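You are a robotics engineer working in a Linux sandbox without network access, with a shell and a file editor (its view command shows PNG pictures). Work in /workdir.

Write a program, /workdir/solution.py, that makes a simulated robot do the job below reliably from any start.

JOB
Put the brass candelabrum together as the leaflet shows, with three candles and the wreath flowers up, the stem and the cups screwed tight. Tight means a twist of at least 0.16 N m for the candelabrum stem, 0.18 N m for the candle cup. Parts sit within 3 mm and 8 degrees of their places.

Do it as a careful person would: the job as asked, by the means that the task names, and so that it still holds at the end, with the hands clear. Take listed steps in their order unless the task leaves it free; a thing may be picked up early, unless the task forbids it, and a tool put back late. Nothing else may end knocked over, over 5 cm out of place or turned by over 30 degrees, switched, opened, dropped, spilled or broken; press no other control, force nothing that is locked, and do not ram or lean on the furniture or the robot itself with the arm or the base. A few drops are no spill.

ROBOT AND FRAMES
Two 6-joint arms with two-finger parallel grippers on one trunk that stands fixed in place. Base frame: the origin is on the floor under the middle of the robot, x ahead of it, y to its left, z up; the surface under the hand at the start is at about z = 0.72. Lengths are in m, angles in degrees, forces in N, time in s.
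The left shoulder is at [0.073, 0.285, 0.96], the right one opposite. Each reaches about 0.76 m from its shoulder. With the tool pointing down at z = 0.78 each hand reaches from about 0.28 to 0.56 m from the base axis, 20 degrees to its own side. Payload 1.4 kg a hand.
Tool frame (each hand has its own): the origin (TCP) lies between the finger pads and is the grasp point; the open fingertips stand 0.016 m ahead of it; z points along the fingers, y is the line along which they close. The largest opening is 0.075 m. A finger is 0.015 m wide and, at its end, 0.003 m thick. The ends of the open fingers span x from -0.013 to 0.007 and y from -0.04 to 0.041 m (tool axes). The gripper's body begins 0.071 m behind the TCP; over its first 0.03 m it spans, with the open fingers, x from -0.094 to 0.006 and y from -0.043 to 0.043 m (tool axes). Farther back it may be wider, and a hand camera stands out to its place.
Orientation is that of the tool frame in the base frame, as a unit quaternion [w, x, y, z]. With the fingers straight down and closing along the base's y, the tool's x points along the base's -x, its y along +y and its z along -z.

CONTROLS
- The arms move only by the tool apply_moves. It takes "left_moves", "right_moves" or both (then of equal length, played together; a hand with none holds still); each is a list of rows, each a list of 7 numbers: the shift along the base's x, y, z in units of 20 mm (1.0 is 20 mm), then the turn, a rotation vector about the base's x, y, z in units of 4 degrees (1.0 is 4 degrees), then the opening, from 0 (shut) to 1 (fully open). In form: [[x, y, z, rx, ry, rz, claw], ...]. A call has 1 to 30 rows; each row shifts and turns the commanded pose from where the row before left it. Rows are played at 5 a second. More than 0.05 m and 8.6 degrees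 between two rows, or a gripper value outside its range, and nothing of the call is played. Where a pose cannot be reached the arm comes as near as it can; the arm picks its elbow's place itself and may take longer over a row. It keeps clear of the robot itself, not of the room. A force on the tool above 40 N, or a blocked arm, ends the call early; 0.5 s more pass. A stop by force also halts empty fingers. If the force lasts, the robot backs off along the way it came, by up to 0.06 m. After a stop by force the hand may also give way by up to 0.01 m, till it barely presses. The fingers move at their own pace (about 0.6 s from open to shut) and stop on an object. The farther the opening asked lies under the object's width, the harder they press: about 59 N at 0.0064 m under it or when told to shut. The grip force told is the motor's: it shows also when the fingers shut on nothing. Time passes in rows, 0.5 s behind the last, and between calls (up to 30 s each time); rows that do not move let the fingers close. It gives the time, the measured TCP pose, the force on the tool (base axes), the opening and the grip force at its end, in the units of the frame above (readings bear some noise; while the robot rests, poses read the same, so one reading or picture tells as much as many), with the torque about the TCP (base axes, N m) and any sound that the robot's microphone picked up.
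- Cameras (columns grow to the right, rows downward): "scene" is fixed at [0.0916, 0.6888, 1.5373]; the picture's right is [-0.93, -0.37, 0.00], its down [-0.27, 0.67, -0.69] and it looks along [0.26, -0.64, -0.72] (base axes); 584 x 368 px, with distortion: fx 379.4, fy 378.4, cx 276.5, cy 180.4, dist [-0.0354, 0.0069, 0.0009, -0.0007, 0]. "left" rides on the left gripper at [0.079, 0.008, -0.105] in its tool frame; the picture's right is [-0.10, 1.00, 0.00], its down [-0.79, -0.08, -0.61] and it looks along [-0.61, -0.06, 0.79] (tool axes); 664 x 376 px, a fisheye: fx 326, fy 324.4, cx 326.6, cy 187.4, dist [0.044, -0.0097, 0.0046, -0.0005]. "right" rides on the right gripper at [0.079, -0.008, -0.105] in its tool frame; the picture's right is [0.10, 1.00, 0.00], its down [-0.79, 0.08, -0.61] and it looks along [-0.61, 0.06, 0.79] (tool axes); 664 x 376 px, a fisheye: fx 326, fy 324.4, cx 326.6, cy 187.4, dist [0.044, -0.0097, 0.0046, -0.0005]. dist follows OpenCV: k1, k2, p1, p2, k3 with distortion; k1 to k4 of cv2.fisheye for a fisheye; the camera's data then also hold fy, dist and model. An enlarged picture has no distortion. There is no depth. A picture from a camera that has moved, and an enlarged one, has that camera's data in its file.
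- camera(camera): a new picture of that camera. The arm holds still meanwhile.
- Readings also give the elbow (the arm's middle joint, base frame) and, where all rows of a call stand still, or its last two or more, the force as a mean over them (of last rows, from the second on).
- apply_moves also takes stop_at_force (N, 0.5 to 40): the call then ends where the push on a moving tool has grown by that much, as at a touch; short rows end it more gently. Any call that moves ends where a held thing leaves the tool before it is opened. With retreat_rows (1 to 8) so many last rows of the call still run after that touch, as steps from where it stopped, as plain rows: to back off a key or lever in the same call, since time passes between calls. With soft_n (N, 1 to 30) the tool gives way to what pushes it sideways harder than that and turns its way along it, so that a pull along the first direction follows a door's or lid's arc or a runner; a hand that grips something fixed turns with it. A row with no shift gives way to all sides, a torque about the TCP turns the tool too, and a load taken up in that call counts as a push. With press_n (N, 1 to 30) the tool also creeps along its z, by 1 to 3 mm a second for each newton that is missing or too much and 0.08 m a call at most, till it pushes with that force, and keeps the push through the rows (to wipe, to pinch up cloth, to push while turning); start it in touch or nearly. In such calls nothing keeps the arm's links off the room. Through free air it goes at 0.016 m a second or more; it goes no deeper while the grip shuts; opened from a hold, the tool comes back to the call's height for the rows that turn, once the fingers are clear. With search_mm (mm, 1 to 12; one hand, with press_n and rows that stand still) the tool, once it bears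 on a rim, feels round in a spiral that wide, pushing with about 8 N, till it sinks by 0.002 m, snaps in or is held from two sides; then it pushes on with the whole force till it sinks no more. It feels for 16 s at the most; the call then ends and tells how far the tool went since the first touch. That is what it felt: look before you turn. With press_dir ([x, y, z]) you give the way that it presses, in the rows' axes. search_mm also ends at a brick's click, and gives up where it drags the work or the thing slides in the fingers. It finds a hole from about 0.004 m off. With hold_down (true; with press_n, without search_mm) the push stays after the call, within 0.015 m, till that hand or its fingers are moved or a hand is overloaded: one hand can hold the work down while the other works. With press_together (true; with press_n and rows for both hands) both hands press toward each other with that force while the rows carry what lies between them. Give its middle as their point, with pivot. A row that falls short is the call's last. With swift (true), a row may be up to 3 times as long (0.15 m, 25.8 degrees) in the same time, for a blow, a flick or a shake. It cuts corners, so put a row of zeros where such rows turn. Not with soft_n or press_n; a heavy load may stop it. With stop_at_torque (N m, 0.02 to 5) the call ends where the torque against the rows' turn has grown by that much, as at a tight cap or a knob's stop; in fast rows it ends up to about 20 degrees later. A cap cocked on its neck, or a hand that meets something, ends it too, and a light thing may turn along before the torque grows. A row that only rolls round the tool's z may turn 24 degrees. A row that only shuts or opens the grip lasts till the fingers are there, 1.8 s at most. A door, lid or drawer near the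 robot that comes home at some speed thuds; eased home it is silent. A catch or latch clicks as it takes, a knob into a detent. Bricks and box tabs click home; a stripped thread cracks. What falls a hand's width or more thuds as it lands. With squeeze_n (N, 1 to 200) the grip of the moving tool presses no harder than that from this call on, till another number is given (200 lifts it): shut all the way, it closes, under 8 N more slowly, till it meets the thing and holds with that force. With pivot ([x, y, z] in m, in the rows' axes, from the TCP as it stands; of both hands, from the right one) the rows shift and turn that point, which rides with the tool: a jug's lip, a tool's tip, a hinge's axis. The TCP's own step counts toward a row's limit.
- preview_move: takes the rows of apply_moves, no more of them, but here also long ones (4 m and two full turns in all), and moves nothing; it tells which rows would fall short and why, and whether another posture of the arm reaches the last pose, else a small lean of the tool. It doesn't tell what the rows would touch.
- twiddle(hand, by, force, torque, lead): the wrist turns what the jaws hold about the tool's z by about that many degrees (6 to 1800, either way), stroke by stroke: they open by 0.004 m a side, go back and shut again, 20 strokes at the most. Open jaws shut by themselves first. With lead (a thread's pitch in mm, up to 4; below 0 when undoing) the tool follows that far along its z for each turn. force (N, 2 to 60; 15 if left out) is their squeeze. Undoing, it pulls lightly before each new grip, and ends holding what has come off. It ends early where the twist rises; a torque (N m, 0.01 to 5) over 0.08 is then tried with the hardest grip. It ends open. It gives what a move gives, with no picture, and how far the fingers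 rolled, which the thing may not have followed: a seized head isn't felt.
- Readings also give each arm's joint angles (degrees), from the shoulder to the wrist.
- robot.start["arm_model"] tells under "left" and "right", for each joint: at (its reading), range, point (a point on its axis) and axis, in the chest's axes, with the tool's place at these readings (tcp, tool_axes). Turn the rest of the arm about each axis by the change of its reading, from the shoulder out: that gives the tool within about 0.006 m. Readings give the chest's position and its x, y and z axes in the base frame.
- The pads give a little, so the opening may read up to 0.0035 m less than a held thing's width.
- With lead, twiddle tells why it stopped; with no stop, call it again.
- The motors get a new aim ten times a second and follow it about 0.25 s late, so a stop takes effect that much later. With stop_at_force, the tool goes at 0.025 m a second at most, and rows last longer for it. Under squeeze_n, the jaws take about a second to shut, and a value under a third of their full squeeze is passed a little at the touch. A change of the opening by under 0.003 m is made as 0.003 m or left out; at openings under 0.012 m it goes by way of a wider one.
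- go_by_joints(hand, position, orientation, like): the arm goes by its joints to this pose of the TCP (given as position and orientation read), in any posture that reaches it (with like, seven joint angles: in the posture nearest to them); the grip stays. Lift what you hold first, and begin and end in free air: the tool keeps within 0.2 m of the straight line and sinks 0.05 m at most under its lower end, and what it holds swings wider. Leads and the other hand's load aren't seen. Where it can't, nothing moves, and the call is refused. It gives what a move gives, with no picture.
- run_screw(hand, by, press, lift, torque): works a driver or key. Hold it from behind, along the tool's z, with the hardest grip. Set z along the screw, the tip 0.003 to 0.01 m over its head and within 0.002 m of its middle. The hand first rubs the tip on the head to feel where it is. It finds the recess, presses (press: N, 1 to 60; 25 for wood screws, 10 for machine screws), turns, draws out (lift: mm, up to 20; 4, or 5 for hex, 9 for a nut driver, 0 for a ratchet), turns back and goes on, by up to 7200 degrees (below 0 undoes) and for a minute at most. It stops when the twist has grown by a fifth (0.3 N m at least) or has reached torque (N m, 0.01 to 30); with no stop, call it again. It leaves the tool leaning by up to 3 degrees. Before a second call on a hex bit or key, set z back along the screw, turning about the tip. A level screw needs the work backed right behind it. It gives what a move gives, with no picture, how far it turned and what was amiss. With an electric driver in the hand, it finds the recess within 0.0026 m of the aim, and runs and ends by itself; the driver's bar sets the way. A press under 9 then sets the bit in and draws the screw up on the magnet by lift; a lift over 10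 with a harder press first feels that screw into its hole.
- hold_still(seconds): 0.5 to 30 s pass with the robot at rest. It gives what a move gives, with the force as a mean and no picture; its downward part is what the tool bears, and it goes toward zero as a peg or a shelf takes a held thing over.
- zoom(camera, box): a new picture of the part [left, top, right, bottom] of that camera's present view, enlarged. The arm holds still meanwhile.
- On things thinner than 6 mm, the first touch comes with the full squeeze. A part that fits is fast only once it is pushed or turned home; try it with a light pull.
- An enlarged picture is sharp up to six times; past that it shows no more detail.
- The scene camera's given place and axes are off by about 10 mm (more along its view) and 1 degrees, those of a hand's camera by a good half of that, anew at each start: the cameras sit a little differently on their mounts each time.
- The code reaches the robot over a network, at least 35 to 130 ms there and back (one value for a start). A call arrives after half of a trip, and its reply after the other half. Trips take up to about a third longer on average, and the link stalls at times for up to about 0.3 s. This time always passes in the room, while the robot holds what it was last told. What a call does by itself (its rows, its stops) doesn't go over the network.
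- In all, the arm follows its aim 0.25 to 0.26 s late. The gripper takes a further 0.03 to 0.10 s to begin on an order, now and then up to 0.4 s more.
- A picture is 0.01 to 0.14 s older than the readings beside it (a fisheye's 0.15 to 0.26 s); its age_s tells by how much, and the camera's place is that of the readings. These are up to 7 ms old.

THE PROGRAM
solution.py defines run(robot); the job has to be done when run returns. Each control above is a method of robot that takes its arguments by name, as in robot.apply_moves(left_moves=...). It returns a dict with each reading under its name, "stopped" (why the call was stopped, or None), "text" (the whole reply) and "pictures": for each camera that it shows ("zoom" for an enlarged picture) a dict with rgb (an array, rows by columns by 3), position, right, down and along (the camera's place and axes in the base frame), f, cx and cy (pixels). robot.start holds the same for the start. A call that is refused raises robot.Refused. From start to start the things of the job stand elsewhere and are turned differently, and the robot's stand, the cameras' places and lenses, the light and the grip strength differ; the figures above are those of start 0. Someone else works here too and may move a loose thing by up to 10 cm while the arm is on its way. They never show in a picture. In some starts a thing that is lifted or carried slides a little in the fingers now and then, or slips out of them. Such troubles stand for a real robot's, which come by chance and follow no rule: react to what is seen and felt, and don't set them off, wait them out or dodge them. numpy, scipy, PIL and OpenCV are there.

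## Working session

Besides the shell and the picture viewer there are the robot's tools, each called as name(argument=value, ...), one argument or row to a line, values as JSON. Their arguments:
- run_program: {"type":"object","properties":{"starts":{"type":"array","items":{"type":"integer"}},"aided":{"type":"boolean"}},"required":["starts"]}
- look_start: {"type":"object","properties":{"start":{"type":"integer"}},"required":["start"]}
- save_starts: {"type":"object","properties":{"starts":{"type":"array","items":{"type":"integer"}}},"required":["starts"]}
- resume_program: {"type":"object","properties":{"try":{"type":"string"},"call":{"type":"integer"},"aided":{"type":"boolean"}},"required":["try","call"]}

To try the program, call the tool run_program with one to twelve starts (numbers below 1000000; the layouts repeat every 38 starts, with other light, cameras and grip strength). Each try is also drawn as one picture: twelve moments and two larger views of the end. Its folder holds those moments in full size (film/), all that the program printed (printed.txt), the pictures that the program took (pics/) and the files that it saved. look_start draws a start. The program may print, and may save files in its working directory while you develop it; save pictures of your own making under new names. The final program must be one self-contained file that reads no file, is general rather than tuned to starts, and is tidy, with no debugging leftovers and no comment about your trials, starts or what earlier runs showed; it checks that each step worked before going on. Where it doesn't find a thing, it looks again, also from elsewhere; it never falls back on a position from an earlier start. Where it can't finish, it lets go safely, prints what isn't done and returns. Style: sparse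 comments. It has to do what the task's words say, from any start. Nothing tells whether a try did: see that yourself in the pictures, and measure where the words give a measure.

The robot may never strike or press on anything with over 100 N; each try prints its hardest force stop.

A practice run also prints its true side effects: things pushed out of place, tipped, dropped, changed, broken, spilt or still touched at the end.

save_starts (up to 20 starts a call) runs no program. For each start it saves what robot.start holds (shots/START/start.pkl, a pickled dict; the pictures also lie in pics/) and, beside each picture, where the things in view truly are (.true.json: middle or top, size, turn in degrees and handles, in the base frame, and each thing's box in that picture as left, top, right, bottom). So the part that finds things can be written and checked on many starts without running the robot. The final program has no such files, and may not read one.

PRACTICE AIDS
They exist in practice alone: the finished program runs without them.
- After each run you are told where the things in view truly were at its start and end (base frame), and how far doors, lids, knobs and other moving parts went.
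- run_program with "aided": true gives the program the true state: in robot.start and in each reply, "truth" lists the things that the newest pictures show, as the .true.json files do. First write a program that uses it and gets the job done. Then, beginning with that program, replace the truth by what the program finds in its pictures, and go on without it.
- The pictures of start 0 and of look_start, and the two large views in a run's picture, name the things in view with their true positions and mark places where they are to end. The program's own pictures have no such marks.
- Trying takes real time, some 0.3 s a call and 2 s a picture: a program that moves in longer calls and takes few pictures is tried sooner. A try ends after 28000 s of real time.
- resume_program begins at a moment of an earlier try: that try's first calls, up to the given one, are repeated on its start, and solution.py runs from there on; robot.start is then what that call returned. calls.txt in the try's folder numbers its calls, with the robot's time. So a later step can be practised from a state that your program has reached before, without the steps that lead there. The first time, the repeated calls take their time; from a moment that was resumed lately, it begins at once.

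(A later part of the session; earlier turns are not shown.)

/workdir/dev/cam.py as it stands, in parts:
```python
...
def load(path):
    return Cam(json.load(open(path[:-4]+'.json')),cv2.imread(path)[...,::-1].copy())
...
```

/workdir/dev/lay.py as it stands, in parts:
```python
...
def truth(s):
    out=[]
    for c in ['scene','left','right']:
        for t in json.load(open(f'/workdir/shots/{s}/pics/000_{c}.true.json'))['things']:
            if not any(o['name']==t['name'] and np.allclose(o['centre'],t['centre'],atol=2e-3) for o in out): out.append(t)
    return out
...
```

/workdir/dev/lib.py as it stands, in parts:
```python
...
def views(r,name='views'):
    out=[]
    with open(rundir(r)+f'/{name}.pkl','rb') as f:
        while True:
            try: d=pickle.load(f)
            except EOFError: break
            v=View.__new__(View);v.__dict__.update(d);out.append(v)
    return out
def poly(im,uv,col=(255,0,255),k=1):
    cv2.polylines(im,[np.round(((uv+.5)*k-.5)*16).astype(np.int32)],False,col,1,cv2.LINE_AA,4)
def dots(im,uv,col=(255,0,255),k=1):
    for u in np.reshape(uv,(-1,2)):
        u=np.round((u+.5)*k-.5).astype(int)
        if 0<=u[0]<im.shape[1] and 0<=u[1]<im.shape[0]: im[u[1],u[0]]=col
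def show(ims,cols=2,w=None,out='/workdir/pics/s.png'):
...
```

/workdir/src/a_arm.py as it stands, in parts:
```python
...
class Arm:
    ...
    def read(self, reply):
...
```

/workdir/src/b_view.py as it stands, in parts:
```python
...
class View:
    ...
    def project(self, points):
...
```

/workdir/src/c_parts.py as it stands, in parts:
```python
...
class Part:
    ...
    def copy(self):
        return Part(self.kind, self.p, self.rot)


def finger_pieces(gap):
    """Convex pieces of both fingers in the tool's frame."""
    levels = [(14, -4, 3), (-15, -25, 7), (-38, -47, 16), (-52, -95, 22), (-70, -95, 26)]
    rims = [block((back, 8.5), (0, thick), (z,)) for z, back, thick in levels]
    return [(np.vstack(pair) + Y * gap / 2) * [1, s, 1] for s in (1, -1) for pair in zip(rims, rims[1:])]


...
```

```bash
cd /workdir && cat src/b_view.py
```

```text
# ---------------------------------------------------------------- cameras

class View:
    """A picture from a hand camera, placed by the calibrated arm."""

    def __init__(self, picture, arm):
        self.rgb = np.asarray(picture["rgb"])[..., :3]
        self.size = np.array(self.rgb.shape[1::-1])
        self.f = np.array([picture["f"], picture.get("fy", picture["f"])], float)
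        self.centre = np.array([picture["cx"], picture["cy"]], float) - 0.5
        self.k = np.array(picture["dist"], float) if picture.get("model") == "fisheye" else None
        self.hand, self.bent, self.gap = arm.hand, arm.motor + arm.slack, arm.gap
        self.place(arm)
        self.hands = hand_pieces(self.tcp, self.tool, arm.gap, own=True)
        if arm.other:
            self.hands += hand_pieces(*arm.other.pose, arm.other.gap)

    def place(self, arm):
        self.tcp, self.tool = arm.chain.pose(self.bent + arm.zero)
        self.p, self.rot = self.tcp + self.tool @ arm.eye, self.tool @ arm.eye_rot

    def warp(self, t):
        k, t2 = self.k, t * t
        return 1 + t2 * (k[0] + t2 * (k[1] + t2 * (k[2] + t2 * k[3])))

    def project(self, points):
        c = (points - self.p) @ self.rot
        if self.k is None:
            scale = 1 / np.maximum(c[..., 2], 1e-3)
        else:
            r = np.hypot(c[..., 0], c[..., 1]) + 1e-9
            t = np.minimum(np.arctan2(r, c[..., 2]), 1.6)
            scale = t * self.warp(t) / r
        return c[..., :2] * scale[..., None] * self.f + self.centre

    def own_rays(self, pixels):
        xy = (pixels - self.centre) / self.f
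        r = norm(xy)[..., None] + 1e-9
        if self.k is None:
            return unit(np.concatenate([xy, np.ones_like(r)], -1))
        t = r
        for _ in range(6):
            t = r / self.warp(t)
        return np.concatenate([xy / r * np.sin(t), np.cos(t)], -1)

    def rays(self, pixels):
        return self.own_rays(np.asarray(pixels, float)) @ self.rot.T

    def inside(self, pixels, margin=0):
        return ((pixels >= margin) & (pixels <= self.size - 1 - margin)).all(-1)


def sample(image, pixels):
    flat = np.asarray(pixels, np.float32).reshape(-1, 2)
    grid = np.pad(flat, ((0, -len(flat) % 1024), (0, 0))).reshape(-1, 1024, 2)
    out = cv2.remap(image, grid, None, cv2.INTER_LINEAR, borderMode=cv2.BORDER_REPLICATE)
    return out.reshape((-1,) + image.shape[2:])[:len(flat)].reshape(np.shape(pixels)[:-1] + image.shape[2:])


def own_fingers(views):
    """The pixels that stay dark in all of a hand's pictures."""
    bright = np.sort([cv2.GaussianBlur(v.rgb.max(-1), (0, 0), 1) for v in views], axis=0)[-2]
    labels, _ = ndimage.label(bright < 0.42 * np.percentile(bright, 75))
    return np.isin(labels, np.setdiff1d(labels[-1], [0]))


def feature_tracks(views, hidden):
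    """Points of the room seen in several views: per sighting its view, track and ray."""
    sift = cv2.SIFT_create(1200, contrastThreshold=0.02)
    found = []
    for v in views:
        mask = 255 - 255 * cv2.dilate(hidden[v.hand].astype(np.uint8), np.ones((13, 13), np.uint8))
        points, marks = sift.detectAndCompute(cv2.cvtColor(v.rgb, cv2.COLOR_RGB2GRAY), mask)
        rays = v.own_rays(np.array([k.pt for k in points]) - 0.25)
        found.append((rays, np.sqrt(marks / marks.sum(1, keepdims=True))))
    first = np.r_[0, np.cumsum([len(rays) for rays, _ in found])]
    links = []
    for i, j in itertools.combinations(range(len(views)), 2):
        like = found[i][1] @ found[j][1].T
        a, b = np.arange(len(like)), like.argmax(1)
        best, mutual = like[a, b], like.argmax(0)[b] == a
        like[a, b] = 0
        ra, rb = found[i][0], found[j][0][b]
        plane = unit(np.cross(ra @ views[i].rot.T, views[j].p - views[i].p))
        ok = mutual & (1 - best < 0.62 * (1 - like.max(1))) & (np.abs((plane * (rb @ views[j].rot.T)).sum(1)) < 0.2)
        if ok.sum() < 14:
            continue
        _, fits = cv2.findEssentialMat(ra[ok, :2] / ra[ok, 2:], rb[ok, :2] / rb[ok, 2:], np.eye(3), cv2.RANSAC, 0.99, 0.003)
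        if fits is not None and fits.sum() >= 12:
            links.append(np.c_[first[i] + a[ok], first[j] + b[ok]][fits.ravel() > 0])
    if len(links) < len(views):
        raise Trouble("the pictures have too little in common to calibrate the arms")
    links = np.vstack(links)
    graph = sparse.coo_matrix((np.ones(len(links)), links.T), shape=(first[-1],) * 2)
    track = sparse.csgraph.connected_components(graph, directed=False)[1]
    view = np.repeat(np.arange(len(views)), np.diff(first))
    count = np.bincount(track)
    distinct = np.bincount(np.unique(np.c_[track, view], axis=0)[:, 0])
    keep = ((count >= 2) & (count == distinct))[track]
    return view[keep], np.unique(track[keep], return_inverse=True)[1], np.vstack([rays for rays, _ in found])[keep]


def calibrate(arms, views, hidden):
    """Bundle adjustment of the joints' zeros and the cameras' mounts."""
    view, track, seen = feature_tracks(views, hidden)
    n, names = len(views), list(arms)
    across = unit(np.cross(seen, Y))
    across = np.stack([across, np.cross(seen, across)], 1)
    x = np.zeros(24 + 6 * n)
    spread = np.r_[np.tile([0.025] * 6 + [0.005] * 3 + [0.008] * 3, 2), np.tile([3e-4] * 3 + [1e-3] * 3, n)]

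    def cameras():
        places, rots, effect = [], [], np.zeros((n, 6, len(x)))
        for i, v in enumerate(views):
            arm, o, own = arms[v.hand], 12 * names.index(v.hand), 24 + 6 * i
            q = v.bent + arm.zero + x[o:o + 6]
            p, rot = arm.chain.pose(q)
            eye = p + rot @ (arm.eye + x[o + 6:o + 9])
            places.append(eye + x[own:own + 3])
            rots.append(turn(x[own + 3:own + 6]) @ rot @ turn(x[o + 9:o + 12]) @ arm.eye_rot)
            effect[i, :, o:o + 6] = arm.chain.jacobian(q, eye)
            effect[i, :3, o + 6:o + 9] = effect[i, 3:, o + 9:o + 12] = rot
            effect[i, :, own:own + 6] = np.eye(6)
        return np.array(places)[view], np.array(rots)[view], effect.reshape(6 * n, -1)

    rows = np.arange(2 * len(view)).repeat(9)
    cols = np.c_[6 * view[:, None] + np.arange(6), 6 * n + 3 * track[:, None] + np.arange(3)].repeat(2, 0).ravel()
    for it in range(20):
        p, rot, effect = cameras()
        ray = np.einsum("nij,nj->ni", rot, seen)
        if it in (0, 4, 8):
            off = np.eye(3) - ray[:, :, None] * ray[:, None, :]
            lhs, rhs = np.zeros((track.max() + 1, 3, 3)), np.zeros((track.max() + 1, 3, 1))
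            np.add.at(lhs, track, off + 1e-6 * np.eye(3))
            np.add.at(rhs, track, off @ p[..., None] + 1e-6 * (p + ray)[..., None])
            points = np.linalg.solve(lhs, rhs)[..., 0]
        far = norm(points[track] - p)
        toward = unit(points[track] - p)
        sides = np.einsum("nkj,nij->nki", across, rot)
        miss = np.einsum("nki,ni->nk", sides, toward)
        usable = ((toward * ray).sum(1) > 0.9) & (far > 0.1)
        weight = usable / np.sqrt(1 + (norm(miss) / max(0.0015, 0.06 * 0.68 ** it)) ** 2) / 0.0011
        by_point = (sides - miss[:, :, None] * toward[:, None, :]) / np.maximum(far, 0.1)[:, None, None]
        blocks = np.concatenate([-by_point, sides @ skew(toward), by_point], 2) * weight[:, None, None]
        jac = sparse.csr_matrix((blocks.ravel(), (rows, cols)))
        cam, pts, res = jac[:, :6 * n], jac[:, 6 * n:], (miss * weight[:, None]).ravel()
        own = (pts.T @ pts + 30 * sparse.identity(pts.shape[1])).tobsr((3, 3))
        own = sparse.bsr_matrix((np.linalg.inv(own.data), own.indices, own.indptr))
        mixed = cam.T @ pts
        lhs = effect.T @ (cam.T @ cam - mixed @ own @ mixed.T).toarray() @ effect + np.diag(spread ** -2)
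        step = -np.linalg.solve(lhs, effect.T @ (cam.T @ res - mixed @ (own @ (pts.T @ res))) + x / spread ** 2)
        points = points - (own @ (pts.T @ res + mixed.T @ (effect @ step))).reshape(-1, 3)
        x += step
    good = usable & (norm(miss) < 0.003)
    if good.mean() < 0.5:
        raise Trouble("the arms could not be calibrated")
    for arm, own in zip(arms.values(), x[:24].reshape(2, 12)):
        arm.zero = arm.zero + own[:6]
        arm.eye, arm.eye_rot = arm.eye + own[6:9], turn(own[9:]) @ arm.eye_rot
    for v in views:
        v.place(arms[v.hand])
    log("calibration", good.sum(), len(good), np.median(norm(miss)) * 326, np.round(x[:24].reshape(2, 12)[:, :6] / DEG, 2).tolist())
    return points[np.bincount(track[good], minlength=len(points)) >= 3]


SURVEY = np.array([
    [46, 4, 109, 66, 90, 46], [12, 21, 99, 38, 63, 96], [-41, 8, 119, 46, 60, 88], [-18, 38, 67, 85, 83, 34],
    [15, 35, 70, 75, 92, -18], [16, 32, 65, 82, 96, -70], [50, 22, 96, 33, 115, -95], [42, 32, 91, 42, 120, -95],
    [8, 11, 122, 33, 124, -94], [-6, 30, 94, 68, 125, -94], [-4, 29, 77, 70, 117, -94], [-19, 31, 72, 71, 104, -83],
    [-18, 23, 87, 51, 109, -92], [-8, -13, 129, 61, 104, -2]]) * DEG
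PARK = np.array([-25, -15, 112, 70, 90, 0]) * DEG


def survey(arm):
    views = []
    for q in SURVEY:
        arm.follow(arm.sweep(q), rest=2)
        views.append(arm.look())
    arm.follow(arm.sweep(PARK))
    return views
```

```bash
cd /workdir && cat src/c_parts.py && cat dev/lib.py dev/devkit.py dev/build.py dev/lay.py
```

```text
# ---------------------------------------------------------------- shapes

def ring(centre, axis, radius, n):
    a = np.arange(n) * 2 * np.pi / n
    return np.asarray(centre, float) + radius * heading(a) @ swing(Z, axis).T


def lathe(profile, at=(0, 0, 0), n=48):
    """Convex pieces of a turned shape; the profile lists (radius, height) in mm."""
    rings = [ring(at + z * Z, Z, r, n) * MM for r, z in profile]
    return [np.vstack(pair) for pair in zip(rings, rings[1:])]


def tube(path, radius):
    path = np.array(path, float)
    return [np.vstack([ring(end, b - a, radius, 16) for end in (a, b)]) * MM for a, b in zip(path, path[1:])]


def block(*spans):
    return np.array(list(itertools.product(*spans)), float) * MM


SPAN = 88 * MM
BRANCH = [(12, 11), (23, 11), (28.5, 8.8), (32, 3), (39, -26), (43, -32.5), (51, -35.6), (79, -37.5), (85.5, -35), (88, -28), (88, -19)]
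SHAPES = {
    "foot": lathe([(61.5, 0), (62, 1), (62, 3), (59, 4.5), (34, 7), (32, 11), (18, 17.5), (12, 22), (13, 24)], n=96)
    + lathe([(3.8, 24), (3.8, 34.5), (3.1, 36)]),
    "stem": lathe([(13, 0), (13, 5), (8, 12), (9, 19), (14.5, 28), (14.5, 43.5), (7.5, 61), (7.5, 66), (13, 70), (13, 75)])
    + lathe([(3.7, 75), (3.7, 102), (3.1, 104)]),
    "cup": lathe([(10, 0), (10, 8), (13.5, 13), (13.5, 33), (14.8, 36)]),
    "pan": lathe([(12, 0), (22, 2), (25, 5), (26.7, 11)]),
    "candle": lathe([(11, 0), (11, 94), (9.5, 102), (2, 109)]),
    "wreath": lathe([(52, 1), (58, 6), (59, 12), (54, 18)]),
    "cross": lathe([(11, 0), (13, 3), (13, 17), (11, 20)]) + [
        piece for s in (1, -1) for piece in tube([(s * x, 0, z) for x, z in BRANCH], 4.5)
        + lathe([(5, -19), (11.7, -9.5), (11.7, -4)], s * SPAN / MM * X)
        + lathe([(3.8, -4), (3.8, 6), (3.1, 8)], s * SPAN / MM * X)],
}


class Part:
    """A part; p is the middle of its underside and the third column of rot its axis."""

    def __init__(self, kind, p, rot=None):
        self.kind, self.p, self.rot = kind, np.array(p, float), np.eye(3) if rot is None else rot

    @property
    def axis(self):
        return self.rot[:, 2]

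    @property
    def height(self):
        return max(piece[:, 2].max() for piece in SHAPES[self.kind])

    def at(self, height):
        return self.p + self.axis * height

    def pieces(self):
        return [self.p + piece @ self.rot.T for piece in SHAPES[self.kind]]

    def copy(self):
        return Part(self.kind, self.p, self.rot)


def finger_pieces(gap):
    """Convex pieces of both fingers in the tool's frame."""
    levels = [(14, -4, 3), (-15, -25, 7), (-38, -47, 16), (-52, -95, 22), (-70, -95, 26)]
    rims = [block((back, 8.5), (0, thick), (z,)) for z, back, thick in levels]
    return [(np.vstack(pair) + Y * gap / 2) * [1, s, 1] for s in (1, -1) for pair in zip(rims, rims[1:])]


PALM = [block((-97, 8.5), (-46, 46), (-102, -70)), block((-100, -12), (-32, 32), (-200, -102)),
        block((-12, 80), (-16, 16), (-136, -121))]
CAMERA_BODY = np.array([[x, y, z] for x, z in [(69, -122), (89, -100), (123, -130), (101, -150)] for y in (-24, 24)]) * MM


def hand_pieces(p, rot, gap, own=False):
    return [p + piece @ rot.T for piece in finger_pieces(gap) + (PALM[:1] if own else PALM + [CAMERA_BODY])]


def blocked(eye, points, pieces, margin):
    """Which points are hidden from the eye behind convex pieces grown by the margin."""
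    out = np.zeros(len(points), bool)
    for piece in pieces:
        planes = ConvexHull(piece).equations
        here = planes[:, :3] @ eye + planes[:, 3] - margin
        slope = (points - eye) @ planes[:, :3].T
        t = -here / np.where(np.abs(slope) < 1e-12, 1e-12, slope)
        out |= np.maximum(np.where(slope < 0, t, 0).max(1), 0) < np.minimum(np.where(slope >= 0, t, 1).min(1), 1)
    return out


# ---------------------------------------------------------------- fitting outlines

def balanced(view):
    """The picture with the tablecloth's colour cast taken out."""
    if not hasattr(view, "_balanced"):
        image = cv2.GaussianBlur(view.rgb.astype(np.float32), (0, 0), 0.7)
        small = image[::4, ::4].reshape(-1, 3)
        pale = small[(small[:, 2] > 0.62 * small[:, 0]) & (small[:, 2] > 0.5 * np.percentile(small[:, 2], 97))]
        white = np.median(pale / (pale[:, 1:2] + 1), axis=0) if len(pale) > 300 else np.array([1.06, 1, 0.92])
        view._balanced = image / (white / white[1]).astype(np.float32)
    return view._balanced


def yellowness(colour):
    return (colour[..., 1] - colour[..., 2]) / (colour[..., 1] + 25)


def paint(mask, pixels, value=1):
    hull = cv2.convexHull(np.clip(pixels, -9000, 9000).astype(np.float32))
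    cv2.fillConvexPoly(mask, np.round(hull * 16).astype(np.int32), value, cv2.LINE_8, 4)


def outline(view, pieces, others=(), pitch=4.0):
    """Points on the outline of convex pieces: their places, pixels and outward normals."""
    mask = np.zeros(view.size[::-1], np.uint8)
    points, normals = [np.zeros((0, 3))], [np.zeros((0, 2))]
    for piece in others:
        if ((piece - view.p) @ view.rot[:, 2]).min() > 0.03:
            paint(mask, view.project(piece))
    for piece in pieces:
        if ((piece - view.p) @ view.rot[:, 2]).min() < 0.03:
            continue
        pixels = view.project(piece)
        paint(mask, pixels)
        order = cv2.convexHull(pixels.astype(np.float32), returnPoints=False).ravel()
        order = np.r_[order, order[0]]
        edges = np.diff(pixels[order], axis=0)
        run = np.r_[0, np.cumsum(norm(edges))]
        at = np.arange(pitch / 2, run[-1], pitch)
        k = np.searchsorted(run, at, "right") - 1
        points.append(piece[order[k]] + ((at - run[k]) / norm(edges[k]))[:, None] * (piece[order[k + 1]] - piece[order[k]]))
        normals.append(unit(edges[k, ::-1] * [1, -1]))
    points, normals = np.vstack(points), np.vstack(normals)
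    pixels = view.project(points)
    keep = view.inside(pixels, 5)
    for out in (2, 4):
        u = np.clip(np.round(pixels + out * normals).astype(int), 0, view.size - 1)
        keep &= mask[u[:, 1], u[:, 0]] == 0
    return points[keep], pixels[keep], normals[keep]


def find_edges(view, pixels, normals, reach, kind):
    """How far along each normal the part's edge lies, and how clear it is."""
    steps = np.arange(-reach - 4, reach + 5)
    colour = sample(balanced(view), pixels[:, None] + steps[:, None] * normals[:, None])
    if kind == "wreath":
        own = np.clip((0.55 - colour[..., 2] / np.percentile(balanced(view)[::8, ::8, 2], 85)) / 0.3, 0, 1)
    else:
        own = np.clip((yellowness(colour) - 0.04) / 0.4, 0, 1)
    w = 3 if view.k is None else 2
    box = ndimage.uniform_filter1d(own, 3, axis=1)
    inner, outer = np.roll(box, w, 1), np.roll(box, -w, 1)
    slope = norm(np.gradient(colour, axis=1)) / (colour.max(-1) + 60)
    score = (inner - outer + np.minimum(slope * 2.5, 0.6) * (1 - outer))[:, 4:-4]
    rows = np.arange(len(pixels))
    k = (score * (1 - 0.4 * (steps[4:-4] / reach) ** 2)).argmax(1)
    near = k[:, None] + 4 + np.arange(-2, 3)
    peak = norm(np.gradient(colour, axis=1))[rows[:, None], near] ** 3 + 1e-6
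    return (steps[near] * peak).sum(1) / peak.sum(1), np.clip((score[rows, k] - 0.15) / 0.45, 0, 1)


def fit(parts, views, spreads, others=(), search=0.006, rounds=9, free=True):
    """Moves the parts until their outlines match the views.

    A spread holds how far a part may shift and turn along the base's axes (6 values, or a covariance). Each
    view may also be off a little. Returns per part the share of its outline that matched and its covariance.
    """
    n, m = len(parts), len(views)
    prior = linalg.block_diag(*[np.linalg.inv(s) if np.ndim(s) == 2 else np.diag(np.array(s, float) ** -2) for s in spreads],
                              *[np.diag(np.repeat([5e-4, 1.5e-3] if free else [1e-5, 1e-5], 3) ** -2.0)] * m)
    x = np.zeros(6 * (n + m))
    homes = [(k.p, k.rot) for k in (*parts, *views)]
    pivots = [part.at(part.height / 2) for part in parts] + [v.p for v in views]
    fixed = [piece for other in others for piece in other.pieces()]
    for it in range(rounds):
        rows, matched, total = [], np.zeros(n), np.zeros(n)
        pieces = [part.pieces() for part in parts]
        for (i, part), (j, v) in itertools.product(enumerate(parts), enumerate(views)):
            rest = fixed + [piece for k in range(n) if k != i for piece in pieces[k]]
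            points, pixels, normals = outline(v, pieces[i], rest, 4.0 if v.k is None else 2.5)
            seen = ~blocked(v.p, points, v.hands, 0.0012)
            points, pixels, normals = points[seen], pixels[seen], normals[seen]
            if len(points) < 6:
                continue
            per_metre = v.f[0] / norm(points.mean(0) - v.p)
            reach = int(np.clip(search * 0.62 ** it * per_metre, 3, 60))
            shift, clear = find_edges(v, pixels, normals, reach, part.kind)
            pull = np.stack([((v.project(points + 1e-4 * e) - pixels) * normals).sum(1) / 1e-4 for e in np.eye(3)], 1)
            jac = np.zeros((len(points), len(x)))
            for k, sign in ((i, 1), (n + j, -1)):
                jac[:, 6 * k:6 * k + 6] = sign * np.c_[pull, np.cross(points - pivots[k] - x[6 * k:6 * k + 3], pull)]
            noise = 0.5 + per_metre * (2e-3 if part.kind == "wreath" else 1e-4)
            rows.append(np.c_[jac, shift, clear, np.full((len(points), 2), [noise, reach])])
            matched[i] += ((np.abs(shift) < 1.6 * noise) & (clear > 0.15)).sum()
            total[i] += len(points)
        if not rows:
            return [(0.0, np.eye(6))] * n
        rows = np.vstack(rows)
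        jac, (shift, clear, noise, reach) = rows[:, :-4], rows[:, -4:].T
        step = np.zeros(len(x))
        for scale in (0.6, 0.3, 0.15):
            weight = clear / (1 + ((shift - jac @ step) / np.maximum(noise, scale * reach)) ** 2) / (noise * 2.5) ** 2
            information = jac.T * weight @ jac + prior
            step = np.linalg.solve(information, jac.T @ (weight * shift) - prior @ x)
        x += step
        for k, thing in enumerate((*parts, *views)):
            spin = turn(x[6 * k + 3:6 * k + 6])
            thing.p, thing.rot = pivots[k] + x[6 * k:6 * k + 3] + spin @ (homes[k][0] - pivots[k]), spin @ homes[k][1]
    for v, (p, rot) in zip(views, homes[n:]):
        v.fitted, v.p, v.rot = (v.p, v.rot), p, rot
    covariance = np.linalg.inv(information)
    return [(matched[i] / max(total[i], 25), covariance[6 * i:6 * i + 6, 6 * i:6 * i + 6]) for i in range(n)]
import glob,pickle,sys,os
for _f in sorted(glob.glob('/workdir/src/*.py')): exec(compile(open(_f).read(),_f,'exec'),globals())
np.set_printoptions(precision=4,suppress=True,linewidth=150)
def rundir(r): return sorted(glob.glob(f'/workdir/runs/{r}*'))[-1]
def views(r,name='views'):
    out=[]
    with open(rundir(r)+f'/{name}.pkl','rb') as f:
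        while True:
            try: d=pickle.load(f)
            except EOFError: break
            v=View.__new__(View);v.__dict__.update(d);out.append(v)
    return out
def poly(im,uv,col=(255,0,255),k=1):
    cv2.polylines(im,[np.round(((uv+.5)*k-.5)*16).astype(np.int32)],False,col,1,cv2.LINE_AA,4)
def dots(im,uv,col=(255,0,255),k=1):
    for u in np.reshape(uv,(-1,2)):
        u=np.round((u+.5)*k-.5).astype(int)
        if 0<=u[0]<im.shape[1] and 0<=u[1]<im.shape[0]: im[u[1],u[0]]=col
def show(ims,cols=2,w=None,out='/workdir/pics/s.png'):
    ims=[np.dstack([i]*3) if i.ndim==2 else i for i in ims]
    W=w or max(i.shape[1] for i in ims)
    ims=[cv2.resize(i,(W,int(i.shape[0]*W/i.shape[1])),interpolation=cv2.INTER_AREA if W<i.shape[1] else cv2.INTER_CUBIC) for i in ims]
    rows=[]
    for k in range(0,len(ims),cols):
        r=ims[k:k+cols];H=max(i.shape[0] for i in r)
        r=np.hstack([np.pad(i,((0,H-i.shape[0]),(0,0),(0,0))) for i in r]);rows.append(np.pad(r,((0,0),(0,W*cols-r.shape[1]),(0,0))))
    cv2.imwrite(out,np.vstack(rows)[...,::-1])
def rect(v,o,u,w,ur,wr,s,grid=5,gamma=1):
    """plane o+a*u+b*w, ranges in mm, s px/mm"""
    a,b=np.meshgrid(np.arange(ur[0],ur[1],1/s),np.arange(wr[1],wr[0],-1/s))
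    im=sample(v.rgb,v.project(np.array(o)+MM*(a[...,None]*np.array(u)+b[...,None]*np.array(w))))
    im=(255*(im/255.)**gamma).astype(np.uint8);g=im.copy()
    for k in range(-400,400,grid):
        x=int(round((k-ur[0])*s));y=int(round((wr[1]-k)*s))
        cv2.line(g,(x,0),(x,im.shape[0]),(0,255,255));cv2.line(g,(0,y),(im.shape[1],y),(0,255,255))
    im=cv2.addWeighted(im,.72,g,.28,0)
    for k in range(-400,400,2*grid):
        cv2.putText(im,str(k),(int((k-ur[0])*s)-6,10),0,.35,(255,0,255));cv2.putText(im,str(k),(0,int((wr[1]-k)*s)+4),0,.35,(255,0,255))
    return im
def overlay(v,parts,k=1,fitted=True):
    im=cv2.resize(v.rgb,None,fx=k,fy=k,interpolation=cv2.INTER_CUBIC) if k!=1 else v.rgb.copy()
    p,r=v.p,v.rot
    if fitted and hasattr(v,'fitted'): v.p,v.rot=v.fitted
    for part in parts:
        P,uv,nn=outline(v,part.pieces(),pitch=3/k);b=blocked(v.p,P,v.hands,.0012)
        dots(im,uv[~b],(255,0,255),k);dots(im,uv[b],(0,255,255),k)
    v.p,v.rot=p,r
    return im
def rehand(V):
    for v in V:
        if not hasattr(v,'hands'): v.hands=hand_pieces(v.tcp,v.tool,v.gap,True)
    return V
import sys, pickle, os
np.set_printoptions(precision=4, suppress=True, linewidth=150)
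LOGF = open("log.txt", "w", buffering=1)
VIEWF = open("views.pkl", "wb")
def log(*w): print(*w, file=LOGF)
def keep(v, tag=""):
    d = {k: x for k, x in v.__dict__.items() if not k.startswith('_')}; d['tag'] = tag
    pickle.dump(d, VIEWF); VIEWF.flush(); return v
def save_cal(arms, name):
    pickle.dump({h: (a.zero, a.eye, a.eye_rot) for h, a in arms.items()}, open(f"/workdir/dev/cal_{name}.pkl", "wb"))
def load_cal(arms, name):
    for h, c in pickle.load(open(f"/workdir/dev/cal_{name}.pkl", "rb")).items():
        arms[h].zero, arms[h].eye, arms[h].eye_rot = c
def truth(robot, name=None):
    return [t for t in robot.camera(camera="scene")["truth"] if name is None or name in t["name"]]
import sys,glob
src=''.join(open(f).read() for f in sorted(glob.glob('/workdir/src/*.py')))
if len(sys.argv)>1:
    src+='\n\n'+open('/workdir/dev/devkit.py').read()
    if sys.argv[1]!='dev': src+='\n\n'+open(sys.argv[1]).read()
open('/workdir/solution.py','w').write(src)
compile(src,'solution.py','exec')
import json,pickle,numpy as np
def truth(s):
    out=[]
    for c in ['scene','left','right']:
        for t in json.load(open(f'/workdir/shots/{s}/pics/000_{c}.true.json'))['things']:
            if not any(o['name']==t['name'] and np.allclose(o['centre'],t['centre'],atol=2e-3) for o in out): out.append(t)
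    return out
if __name__=='__main__':
  for s in range(40):
    T=truth(s)
    d=pickle.load(open(f'/workdir/shots/{s}/start.pkl','rb'))
    print('==',s,'scene',d['pictures']['scene']['position'],d['pictures']['scene']['rgb'].shape,round(d['pictures']['scene']['f']), 'L',d['left_position'],'R',d['right_position'])
    if s<6:
      for t in sorted(T,key=lambda t:t['name']):
        print('   ',t['name'],t['centre'],t['size'],t['yaw'],t['tilt'],t['foot_top_z'],{k:v for k,v in t.items() if k not in ('name','centre','size','yaw','tilt','foot_top_z','box')})
```

```bash
cd /workdir && cat dev/e1.py dev/e2.py && ls runs && ls runs/010* && python3 -c "
import sys;sys.path.insert(0,'dev')
from lay import *
for t in truth(1): print(t)
"
```

```text
def run(robot):
    import time
    arms={h:Arm(robot,h) for h in('left','right')};L,R=arms.values()
    for a in arms.values(): a.follow(a.sweep(PARK))
    V={h:survey(a) for h,a in arms.items()}
    t=time.time()
    hidden={h:own_fingers(V[h]) for h in V}
    calibrate(arms,V['left']+V['right'],hidden);log(time.time()-t)
    save_cal(arms,'%.4f'%robot.start['pictures']['scene']['position'][0])
    for v in V['left']+V['right']: keep(v,'survey')
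    def go(a,p,rot,seed=(20,10,90,70,90,0)):
        q,m=a.chain.solve(np.array(p),rot,np.array(seed)*DEG);log(a.hand,p,np.round(q/DEG),m)
        if m<1e-3: a.follow(a.sweep(q),rest=2);log('   err',(a.p-p)*1e3,a.reply['stopped'])
        return m<1e-3
    for a in(L,R):
        go(a,[.27,.25*a.side,.88],downward(0,-20*DEG))
        for g in(.075,.03,0):
            a.grip(g);a.wait();keep(a.zoom(a.p+a.rot@[0,0,-.01],.06),'fingers')
        a.grip(.075);a.follow(a.sweep(PARK))
    go(L,[.30,.12,.95],downward(-75*DEG,45*DEG))
    for yaw,pitch in[(-70,0),(-30,0),(15,0),(60,0),(105,0),(135,0),(15,35),(90,-20)]:
        if go(R,[.36,-.12,.89],downward(yaw*DEG,pitch*DEG)):
            v=L.look();v.other=R.q;keep(v,'other')
BOX=np.array(list(itertools.product([-.094,.1],[-.05,.05],[-.14,-.08]))+[[0,.04,.016],[0,-.04,.016]])
def viewq(a,t,az,el,dist,zmin=.755,spread=12,xmax=.56,extra=None):
    rng=np.random.default_rng(0);n=600
    A=(az+rng.normal(0,spread,n))*DEG;E=(el+rng.normal(0,4,n))*DEG;D=dist*rng.uniform(.9,1.15,n)
    d=heading(A)*np.cos(E)[:,None]-Z*np.sin(E)[:,None]
    own=unit(np.c_[rng.normal(0,.05,n),rng.uniform(-.38,-.1,n),np.ones(n)])
    rot=np.array([swing(o,k) for o,k in zip(own,d)]);rot=turn(d*rng.uniform(-np.pi,np.pi,(n,1)))@rot@a.eye_rot.T
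    p=t-d*D[:,None]-rot@a.eye
    q,m=a.chain.solve(p,rot,np.array([20,20,100,40,90,0])*DEG)
    B=p[:,None]+BOX@np.swapaxes(rot,1,2)
    ok=(m<1e-4)&(B[...,2].min(1)>zmin)&(B[...,0].max(1)<xmax)&(B[...,0].min(1)>.08)&(a.chain.frames(q)[2][:,3:,2].min(1)>zmin+.06)
    c=np.where(ok,abs(A/DEG-az)/spread+abs(E/DEG-el)/4+norm(q-np.array([20,20,100,40,90,0])*DEG),99);i=c.argmin()
    log('view',t,ok.sum(),np.round(q[i]/DEG),A[i]/DEG,E[i]/DEG,B[i].min(0),B[i].max(0))
    return q[i] if ok[i] else None
def via(a,q):
    for qq in(a.q,q):
        p,r=a.chain.pose(qq);path=a.line(p+Z*max(0,.93-p[2]),r,start=qq)
        if qq is q:
            top=q if path is None else path[-1]
            a.follow(a.sweep(top));a.follow(a.sweep(q),rest=3)
        elif path is not None: a.follow(path)
    log(a.reply['stopped'])
def run(robot):
    arms={h:Arm(robot,h) for h in('left','right')};L,R=arms.values()
    load_cal(arms,'%.4f'%robot.start['pictures']['scene']['position'][0])
    for a in arms.values(): a.follow(a.sweep(PARK))
    for roll in(0,90):
        z=unit([.75,.66,-.1]);x=turn(z*(roll*DEG))@unit(np.cross(z,Z));rot=np.array([x,np.cross(z,x),z]).T
        for s in(1,-1):
            q,m=R.chain.solve(np.array([.46,.06,.89]),rot@np.diag([s,s,1]),np.array([20,20,120,0,60,0])*DEG);log(np.round(q/DEG),m)
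            if m<1e-4:
                R.follow(R.sweep(q),rest=2)
                t=R.p+R.rot@[0,0,-.07];ql=viewq(L,t,-80,55,.3,zmin=.98,spread=30)
                if ql is not None:
                    L.follow(L.sweep(ql),rest=2);R.wait();v=L.zoom(t,.14);v.other=R.q;keep(v,'other');L.follow(L.sweep(PARK))
                break
    R.follow(R.sweep(PARK))
    for a,t,az,el,dist,rad,tag in[(L,[.278,.26,.734],0,80,.2,.06,'stem'),(L,[.232,.021,.738],-90,20,.22,.07,'foot'),(L,[.232,.021,.738],-60,70,.22,.07,'foot'),
        (L,[.447,.319,.775],75,20,.26,.11,'arm'),(L,[.447,.319,.775],45,50,.26,.11,'arm'),(L,[.447,.319,.79],75,15,.2,.04,'hub'),(L,[.407,.115,.73],-45,25,.22,.07,'wreath'),
        (R,[.232,-.409,.734],0,80,.18,.03,'cup'),(R,[.232,-.409,.734],-119,30,.18,.03,'cup'),(R,[.232,-.409,.734],61,30,.18,.03,'cup'),(R,[.236,-.103,.726],90,22,.19,.03,'pan'),(R,[.508,-.263,.783],0,20,.24,.07,'candle')]:
        q=viewq(a,np.array(t),az,el,dist)
        if q is not None: via(a,q);keep(a.zoom(np.array(t),rad),tag)
        if tag=='wreath': via(L,PARK)
002_start1
004_start1
005_start1
006_start1
006_start5
007_start1
007_start5
008_start5
009_start1
010_start1
calls.txt
film
film.png
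log.txt
pics
printed.txt
solution.py
views.pkl
{'name': 'candelabrum foot', 'centre': [0.232, 0.021, 0.738], 'size': [0.124, 0.124, 0.036], 'yaw': 5.0, 'tilt': 0, 'foot_top_z': [0.72, 0.756], 'box': [299, 212, 336, 258]}
{'name': 'box wreath', 'centre': [0.407, 0.115, 0.73], 'size': [0.12, 0.12, 0.021], 'yaw': -168.0, 'tilt': 0, 'foot_top_z': [0.72, 0.741], 'box': [226, 180, 270, 225]}
{'name': 'cross arm', 'centre': [0.447, 0.319, 0.771], 'size': [0.198, 0.026, 0.062], 'yaw': -17.0, 'tilt': 0, 'foot_top_z': [0.74, 0.802], 'box': [160, 194, 185, 268]}
{'name': 'drip pan', 'centre': [0.406, -0.298, 0.726], 'size': [0.054, 0.051, 0.012], 'yaw': -157.0, 'tilt': 0, 'foot_top_z': [0.72, 0.732], 'box': [357, 114, 376, 131]}
{'name': 'table candle', 'centre': [0.498, -0.189, 0.783], 'size': [0.022, 0.022, 0.115], 'yaw': -82.0, 'tilt': 0, 'foot_top_z': [0.726, 0.841], 'box': [314, 98, 325, 120]}
{'name': 'drip pan', 'centre': [0.236, -0.103, 0.726], 'size': [0.054, 0.051, 0.012], 'yaw': 114.0, 'tilt': 0, 'foot_top_z': [0.72, 0.732], 'box': [340, 197, 360, 217]}
{'name': 'table candle', 'centre': [0.508, -0.263, 0.783], 'size': [0.022, 0.022, 0.115], 'yaw': -82.0, 'tilt': 0, 'foot_top_z': [0.726, 0.841], 'box': [332, 82, 344, 104]}
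{'name': 'drip pan', 'centre': [0.241, -0.301, 0.726], 'size': [0.054, 0.051, 0.012], 'yaw': -116.0, 'tilt': 0, 'foot_top_z': [0.72, 0.732], 'box': [395, 156, 414, 174]}
{'name': 'table candle', 'centre': [0.519, -0.337, 0.783], 'size': [0.022, 0.022, 0.115], 'yaw': -82.0, 'tilt': 0, 'foot_top_z': [0.726, 0.841], 'box': [350, 77, 358, 88]}
{'name': 'candelabrum stem', 'centre': [0.278, 0.26, 0.734], 'size': [0.029, 0.029, 0.104], 'yaw': 150.0, 'tilt': 90, 'foot_top_z': [0.72, 0.749], 'box': [223, 251, 236, 294]}
{'name': 'candle cup', 'centre': [0.226, -0.218, 0.734], 'size': [0.029, 0.029, 0.036], 'yaw': -113.0, 'tilt': 90, 'foot_top_z': [0.72, 0.749], 'box': [377, 180, 394, 193]}
{'name': 'candle cup', 'centre': [0.232, -0.409, 0.734], 'size': [0.029, 0.029, 0.036], 'yaw': 61.0, 'tilt': 90, 'foot_top_z': [0.72, 0.749], 'box': [428, 141, 444, 152]}
{'name': 'candle cup', 'centre': [0.456, -0.412, 0.734], 'size': [0.029, 0.029, 0.036], 'yaw': -166.0, 'tilt': 90, 'foot_top_z': [0.72, 0.749], 'box': [379, 85, 389, 95]}
{'name': 'drip pan board', 'centre': [0.31, -0.295, 0.731], 'size': [0.23, 0.05, 0.022], 'yaw': -90.0, 'tilt': 0, 'foot_top_z': [0.72, 0.742], 'box': [349, 121, 423, 178]}
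{'name': 'candle block', 'centre': [0.508, -0.263, 0.733], 'size': [0.21, 0.05, 0.026], 'yaw': -82.0, 'tilt': 0, 'foot_top_z': [0.72, 0.746], 'box': [304, 75, 363, 130]}
{'name': 'rattle leaflet', 'centre': [0.671, -0.26, 0.853], 'size': [0.42, 0.193, 0.265], 'yaw': 90.0, 'tilt': 0, 'foot_top_z': [0.72, 0.985], 'box': [227, -19, 388, 126]}
```

look_start(
  start=1,
)

```text
time: 0.0
left_position: [0.2688, 0.0418, 0.9382]
left_orientation: [-0.001, 0.003, 1.0, -0.006]
left_contact_force: [-0.1, -0.1, -0.1]
left_torque: [0.01, 0.02, -0.03]
left_finger_gap: 0.075
left_grasp_force: 0.1
left_joint angles: [45.4, 19.8, 0.0, 90.8, 69.0, 89.4, 45.0]
left_elbow: [0.1371, 0.2219, 1.2081]
right_position: [0.351, -0.2648, 0.9772]
right_orientation: [0.001, 0.0, 1.0, 0.004]
right_contact_force: [0.3, -0.8, -0.1]
right_torque: [0.03, 0.01, 0.0]
right_finger_gap: 0.075
right_grasp_force: 0.0
right_joint angles: [5.8, 14.1, 0.0, 89.4, 76.4, 89.5, 5.7]
right_elbow: [0.144, -0.292, 1.2162]
chest position: [0.0001, -0.0001, 0.9601]
chest axes: [[1.0, -0.0004, 0.0], [0.0004, 1.0, 0.0], [0.0, 0.0, 1.0]]
pictures: runs/011_start1/pics/000_scene.png, runs/011_start1/pics/000_right.png, runs/011_start1/pics/000_left.png
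```

View /workdir/runs/011_start1/pics/000_scene.png

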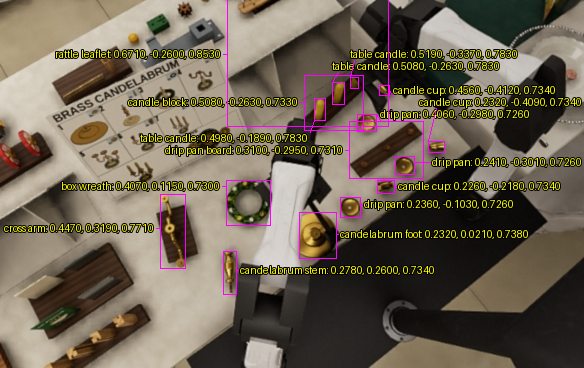

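```bash
cd /workdir && cat > dev/t11.py <<'E'
exec(open('/workdir/dev/lib.py').read())
V=views('009')
F=[v for v in V if v.tag=='fingers']
ims=[]
for v in F:
    im=(255*(v.rgb/255.)**.6).astype(np.uint8).copy()
    for piece in finger_pieces(v.gap):
        uv=v.project(v.tcp+piece@v.tool.T)
        h=cv2.convexHull(uv.astype(np.float32))[:,0]
        poly(im,np.vstack([h,h[:1]]))
    dots(im,v.project(v.tcp),(0,255,0))
    ims.append(im);print(v.hand,v.gap)
show(ims,3,520)
E
python3 dev/t11.py; ls runs/011_start1/pics start0 start0/pics
```

```text
left 0.075
left 0.03
left 0.0
right 0.075
right 0.0303
right 0.0
runs/011_start1/pics:
000_left.json
000_left.png
000_right.json
000_right.png
000_scene.json
000_scene.png

start0:
pics

start0/pics:
000_left.json
000_left.png
000_right.json
000_right.png
000_scene.json
000_scene.png
```

View /workdir/pics/s.png

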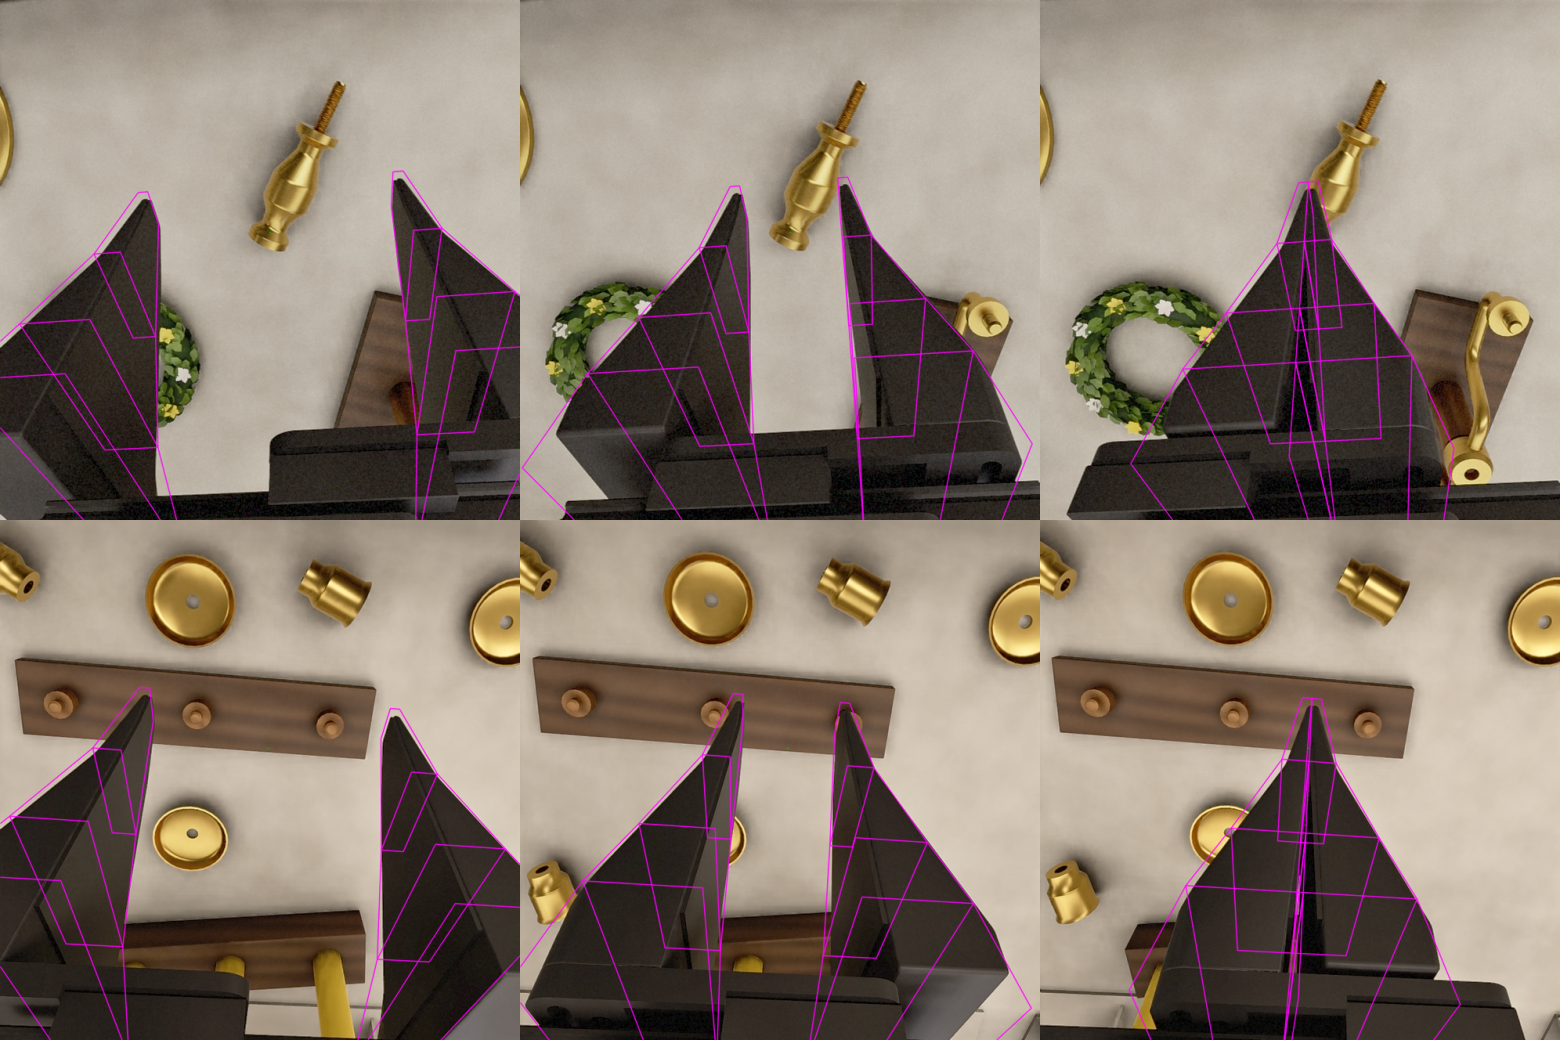

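```bash
cd /workdir && ls runs/010_start1/film; python3 - <<'E'
exec(open('/workdir/dev/lib.py').read())
fs=sorted(glob.glob('/workdir/runs/010_start1/film/*'))
ims=[cv2.imread(f)[...,::-1] for f in fs]
print([i.shape for i in ims])
V=views('010')
o=[v for v in V if v.tag=='other']
show([ims[2],ims[-1]]+[v.rgb for v in o],2,700)
E
```

```text
00_0s.png
01_12s.png
02_25s.png
03_42s.png
04_53s.png
05_66s.png
06_76s.png
07_92s.png
08_109s.png
09_122s.png
10_143s.png
11_152s.png
[(400, 640, 3), (400, 640, 3), (400, 640, 3), (400, 640, 3), (400, 640, 3), (400, 640, 3), (400, 640, 3), (400, 640, 3), (400, 640, 3), (400, 640, 3), (400, 640, 3), (400, 640, 3)]
```

View /workdir/pics/s.png

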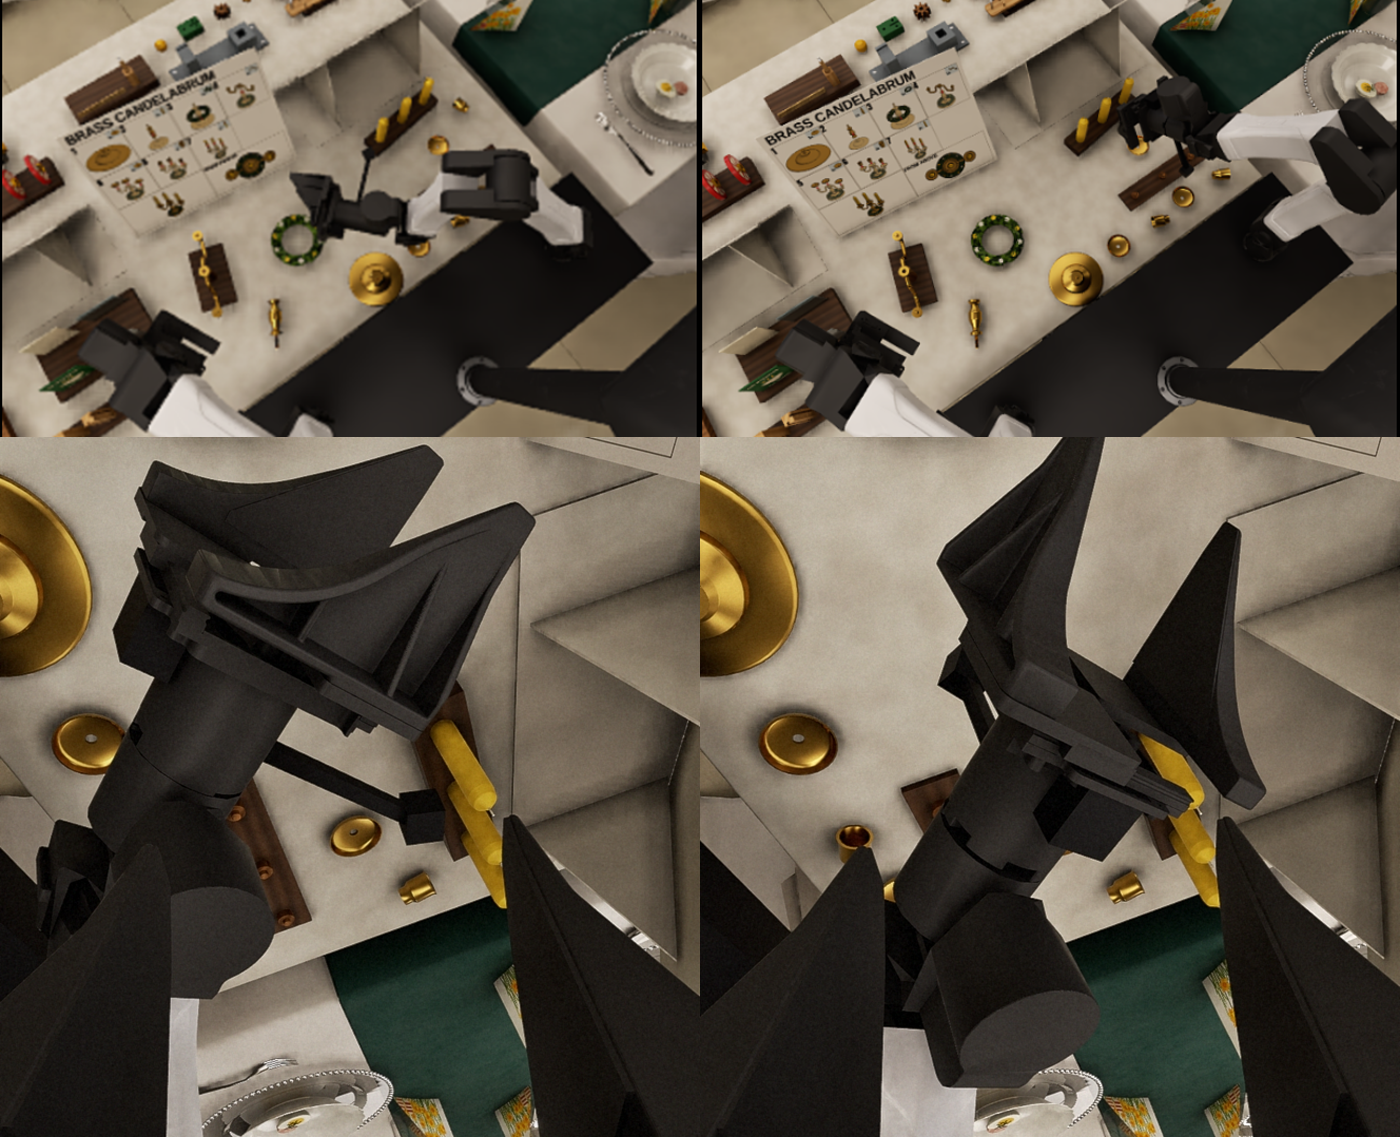

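```bash
cd /workdir && python3 - <<'E'
import pickle,numpy as np
d=pickle.load(open('shots/1/start.pkl','rb'));c=d['pictures']['scene']
p=np.array(c['position']);R=np.array([c['right'],c['down'],c['along']]).T
print(p,c['rgb'].shape)
for name,(u,v) in dict(pole=(402,320),poletop=(560,350),rbase=(468,197)).items():
    r=R@[(u-c['cx'])/c['f'],(v-c['cy'])/c['f'],1]
    print(name,[np.round(p+r*(z-p[2])/r[2],3) for z in(0.,.3,.72,.8,.89,1.1,1.3)])
print({k:v for k,v in d.items() if k not in('pictures','arm_model','text')}.keys())
E
python3 - <<'E'
exec(open('/workdir/dev/lib.py').read())
V=views('009')
show([(255*(V[i].rgb/255.)**.55).astype(np.uint8) for i in (0,1,2,6,7,8,9,11,12)],3,560)
E
```

```text
[0.1489 0.199  1.8168] (368, 584, 3)
pole [array([-0.217, -0.191,  0.   ]), array([-0.156, -0.127,  0.3  ]), array([-0.072, -0.037,  0.72 ]), array([-0.056, -0.019,  0.8  ]), array([-0.038, -0.   ,  0.89 ]), array([0.005, 0.045, 1.1  ]), array([0.045, 0.088, 1.3  ])]
poletop [array([-0.679, -0.653,  0.   ]), array([-0.542, -0.512,  0.3  ]), array([-0.351, -0.315,  0.72 ]), array([-0.314, -0.278,  0.8  ]), array([-0.273, -0.236,  0.89 ]), array([-0.178, -0.137,  1.1  ]), array([-0.087, -0.043,  1.3  ])]
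rbase [array([ 0.024, -0.782,  0.   ]), array([ 0.045, -0.62 ,  0.3  ]), array([ 0.073, -0.393,  0.72 ]), array([ 0.079, -0.35 ,  0.8  ]), array([ 0.085, -0.301,  0.89 ]), array([ 0.1  , -0.188,  1.1  ]), array([ 0.113, -0.08 ,  1.3  ])]
dict_keys(['stopped', 'time', 'left_position', 'left_orientation', 'left_contact_force', 'left_torque', 'left_finger_gap', 'left_grasp_force', 'left_joint angles', 'left_elbow', 'right_position', 'right_orientation', 'right_contact_force', 'right_torque', 'right_finger_gap', 'right_grasp_force', 'right_joint angles', 'right_elbow', 'chest position', 'chest axes'])
```

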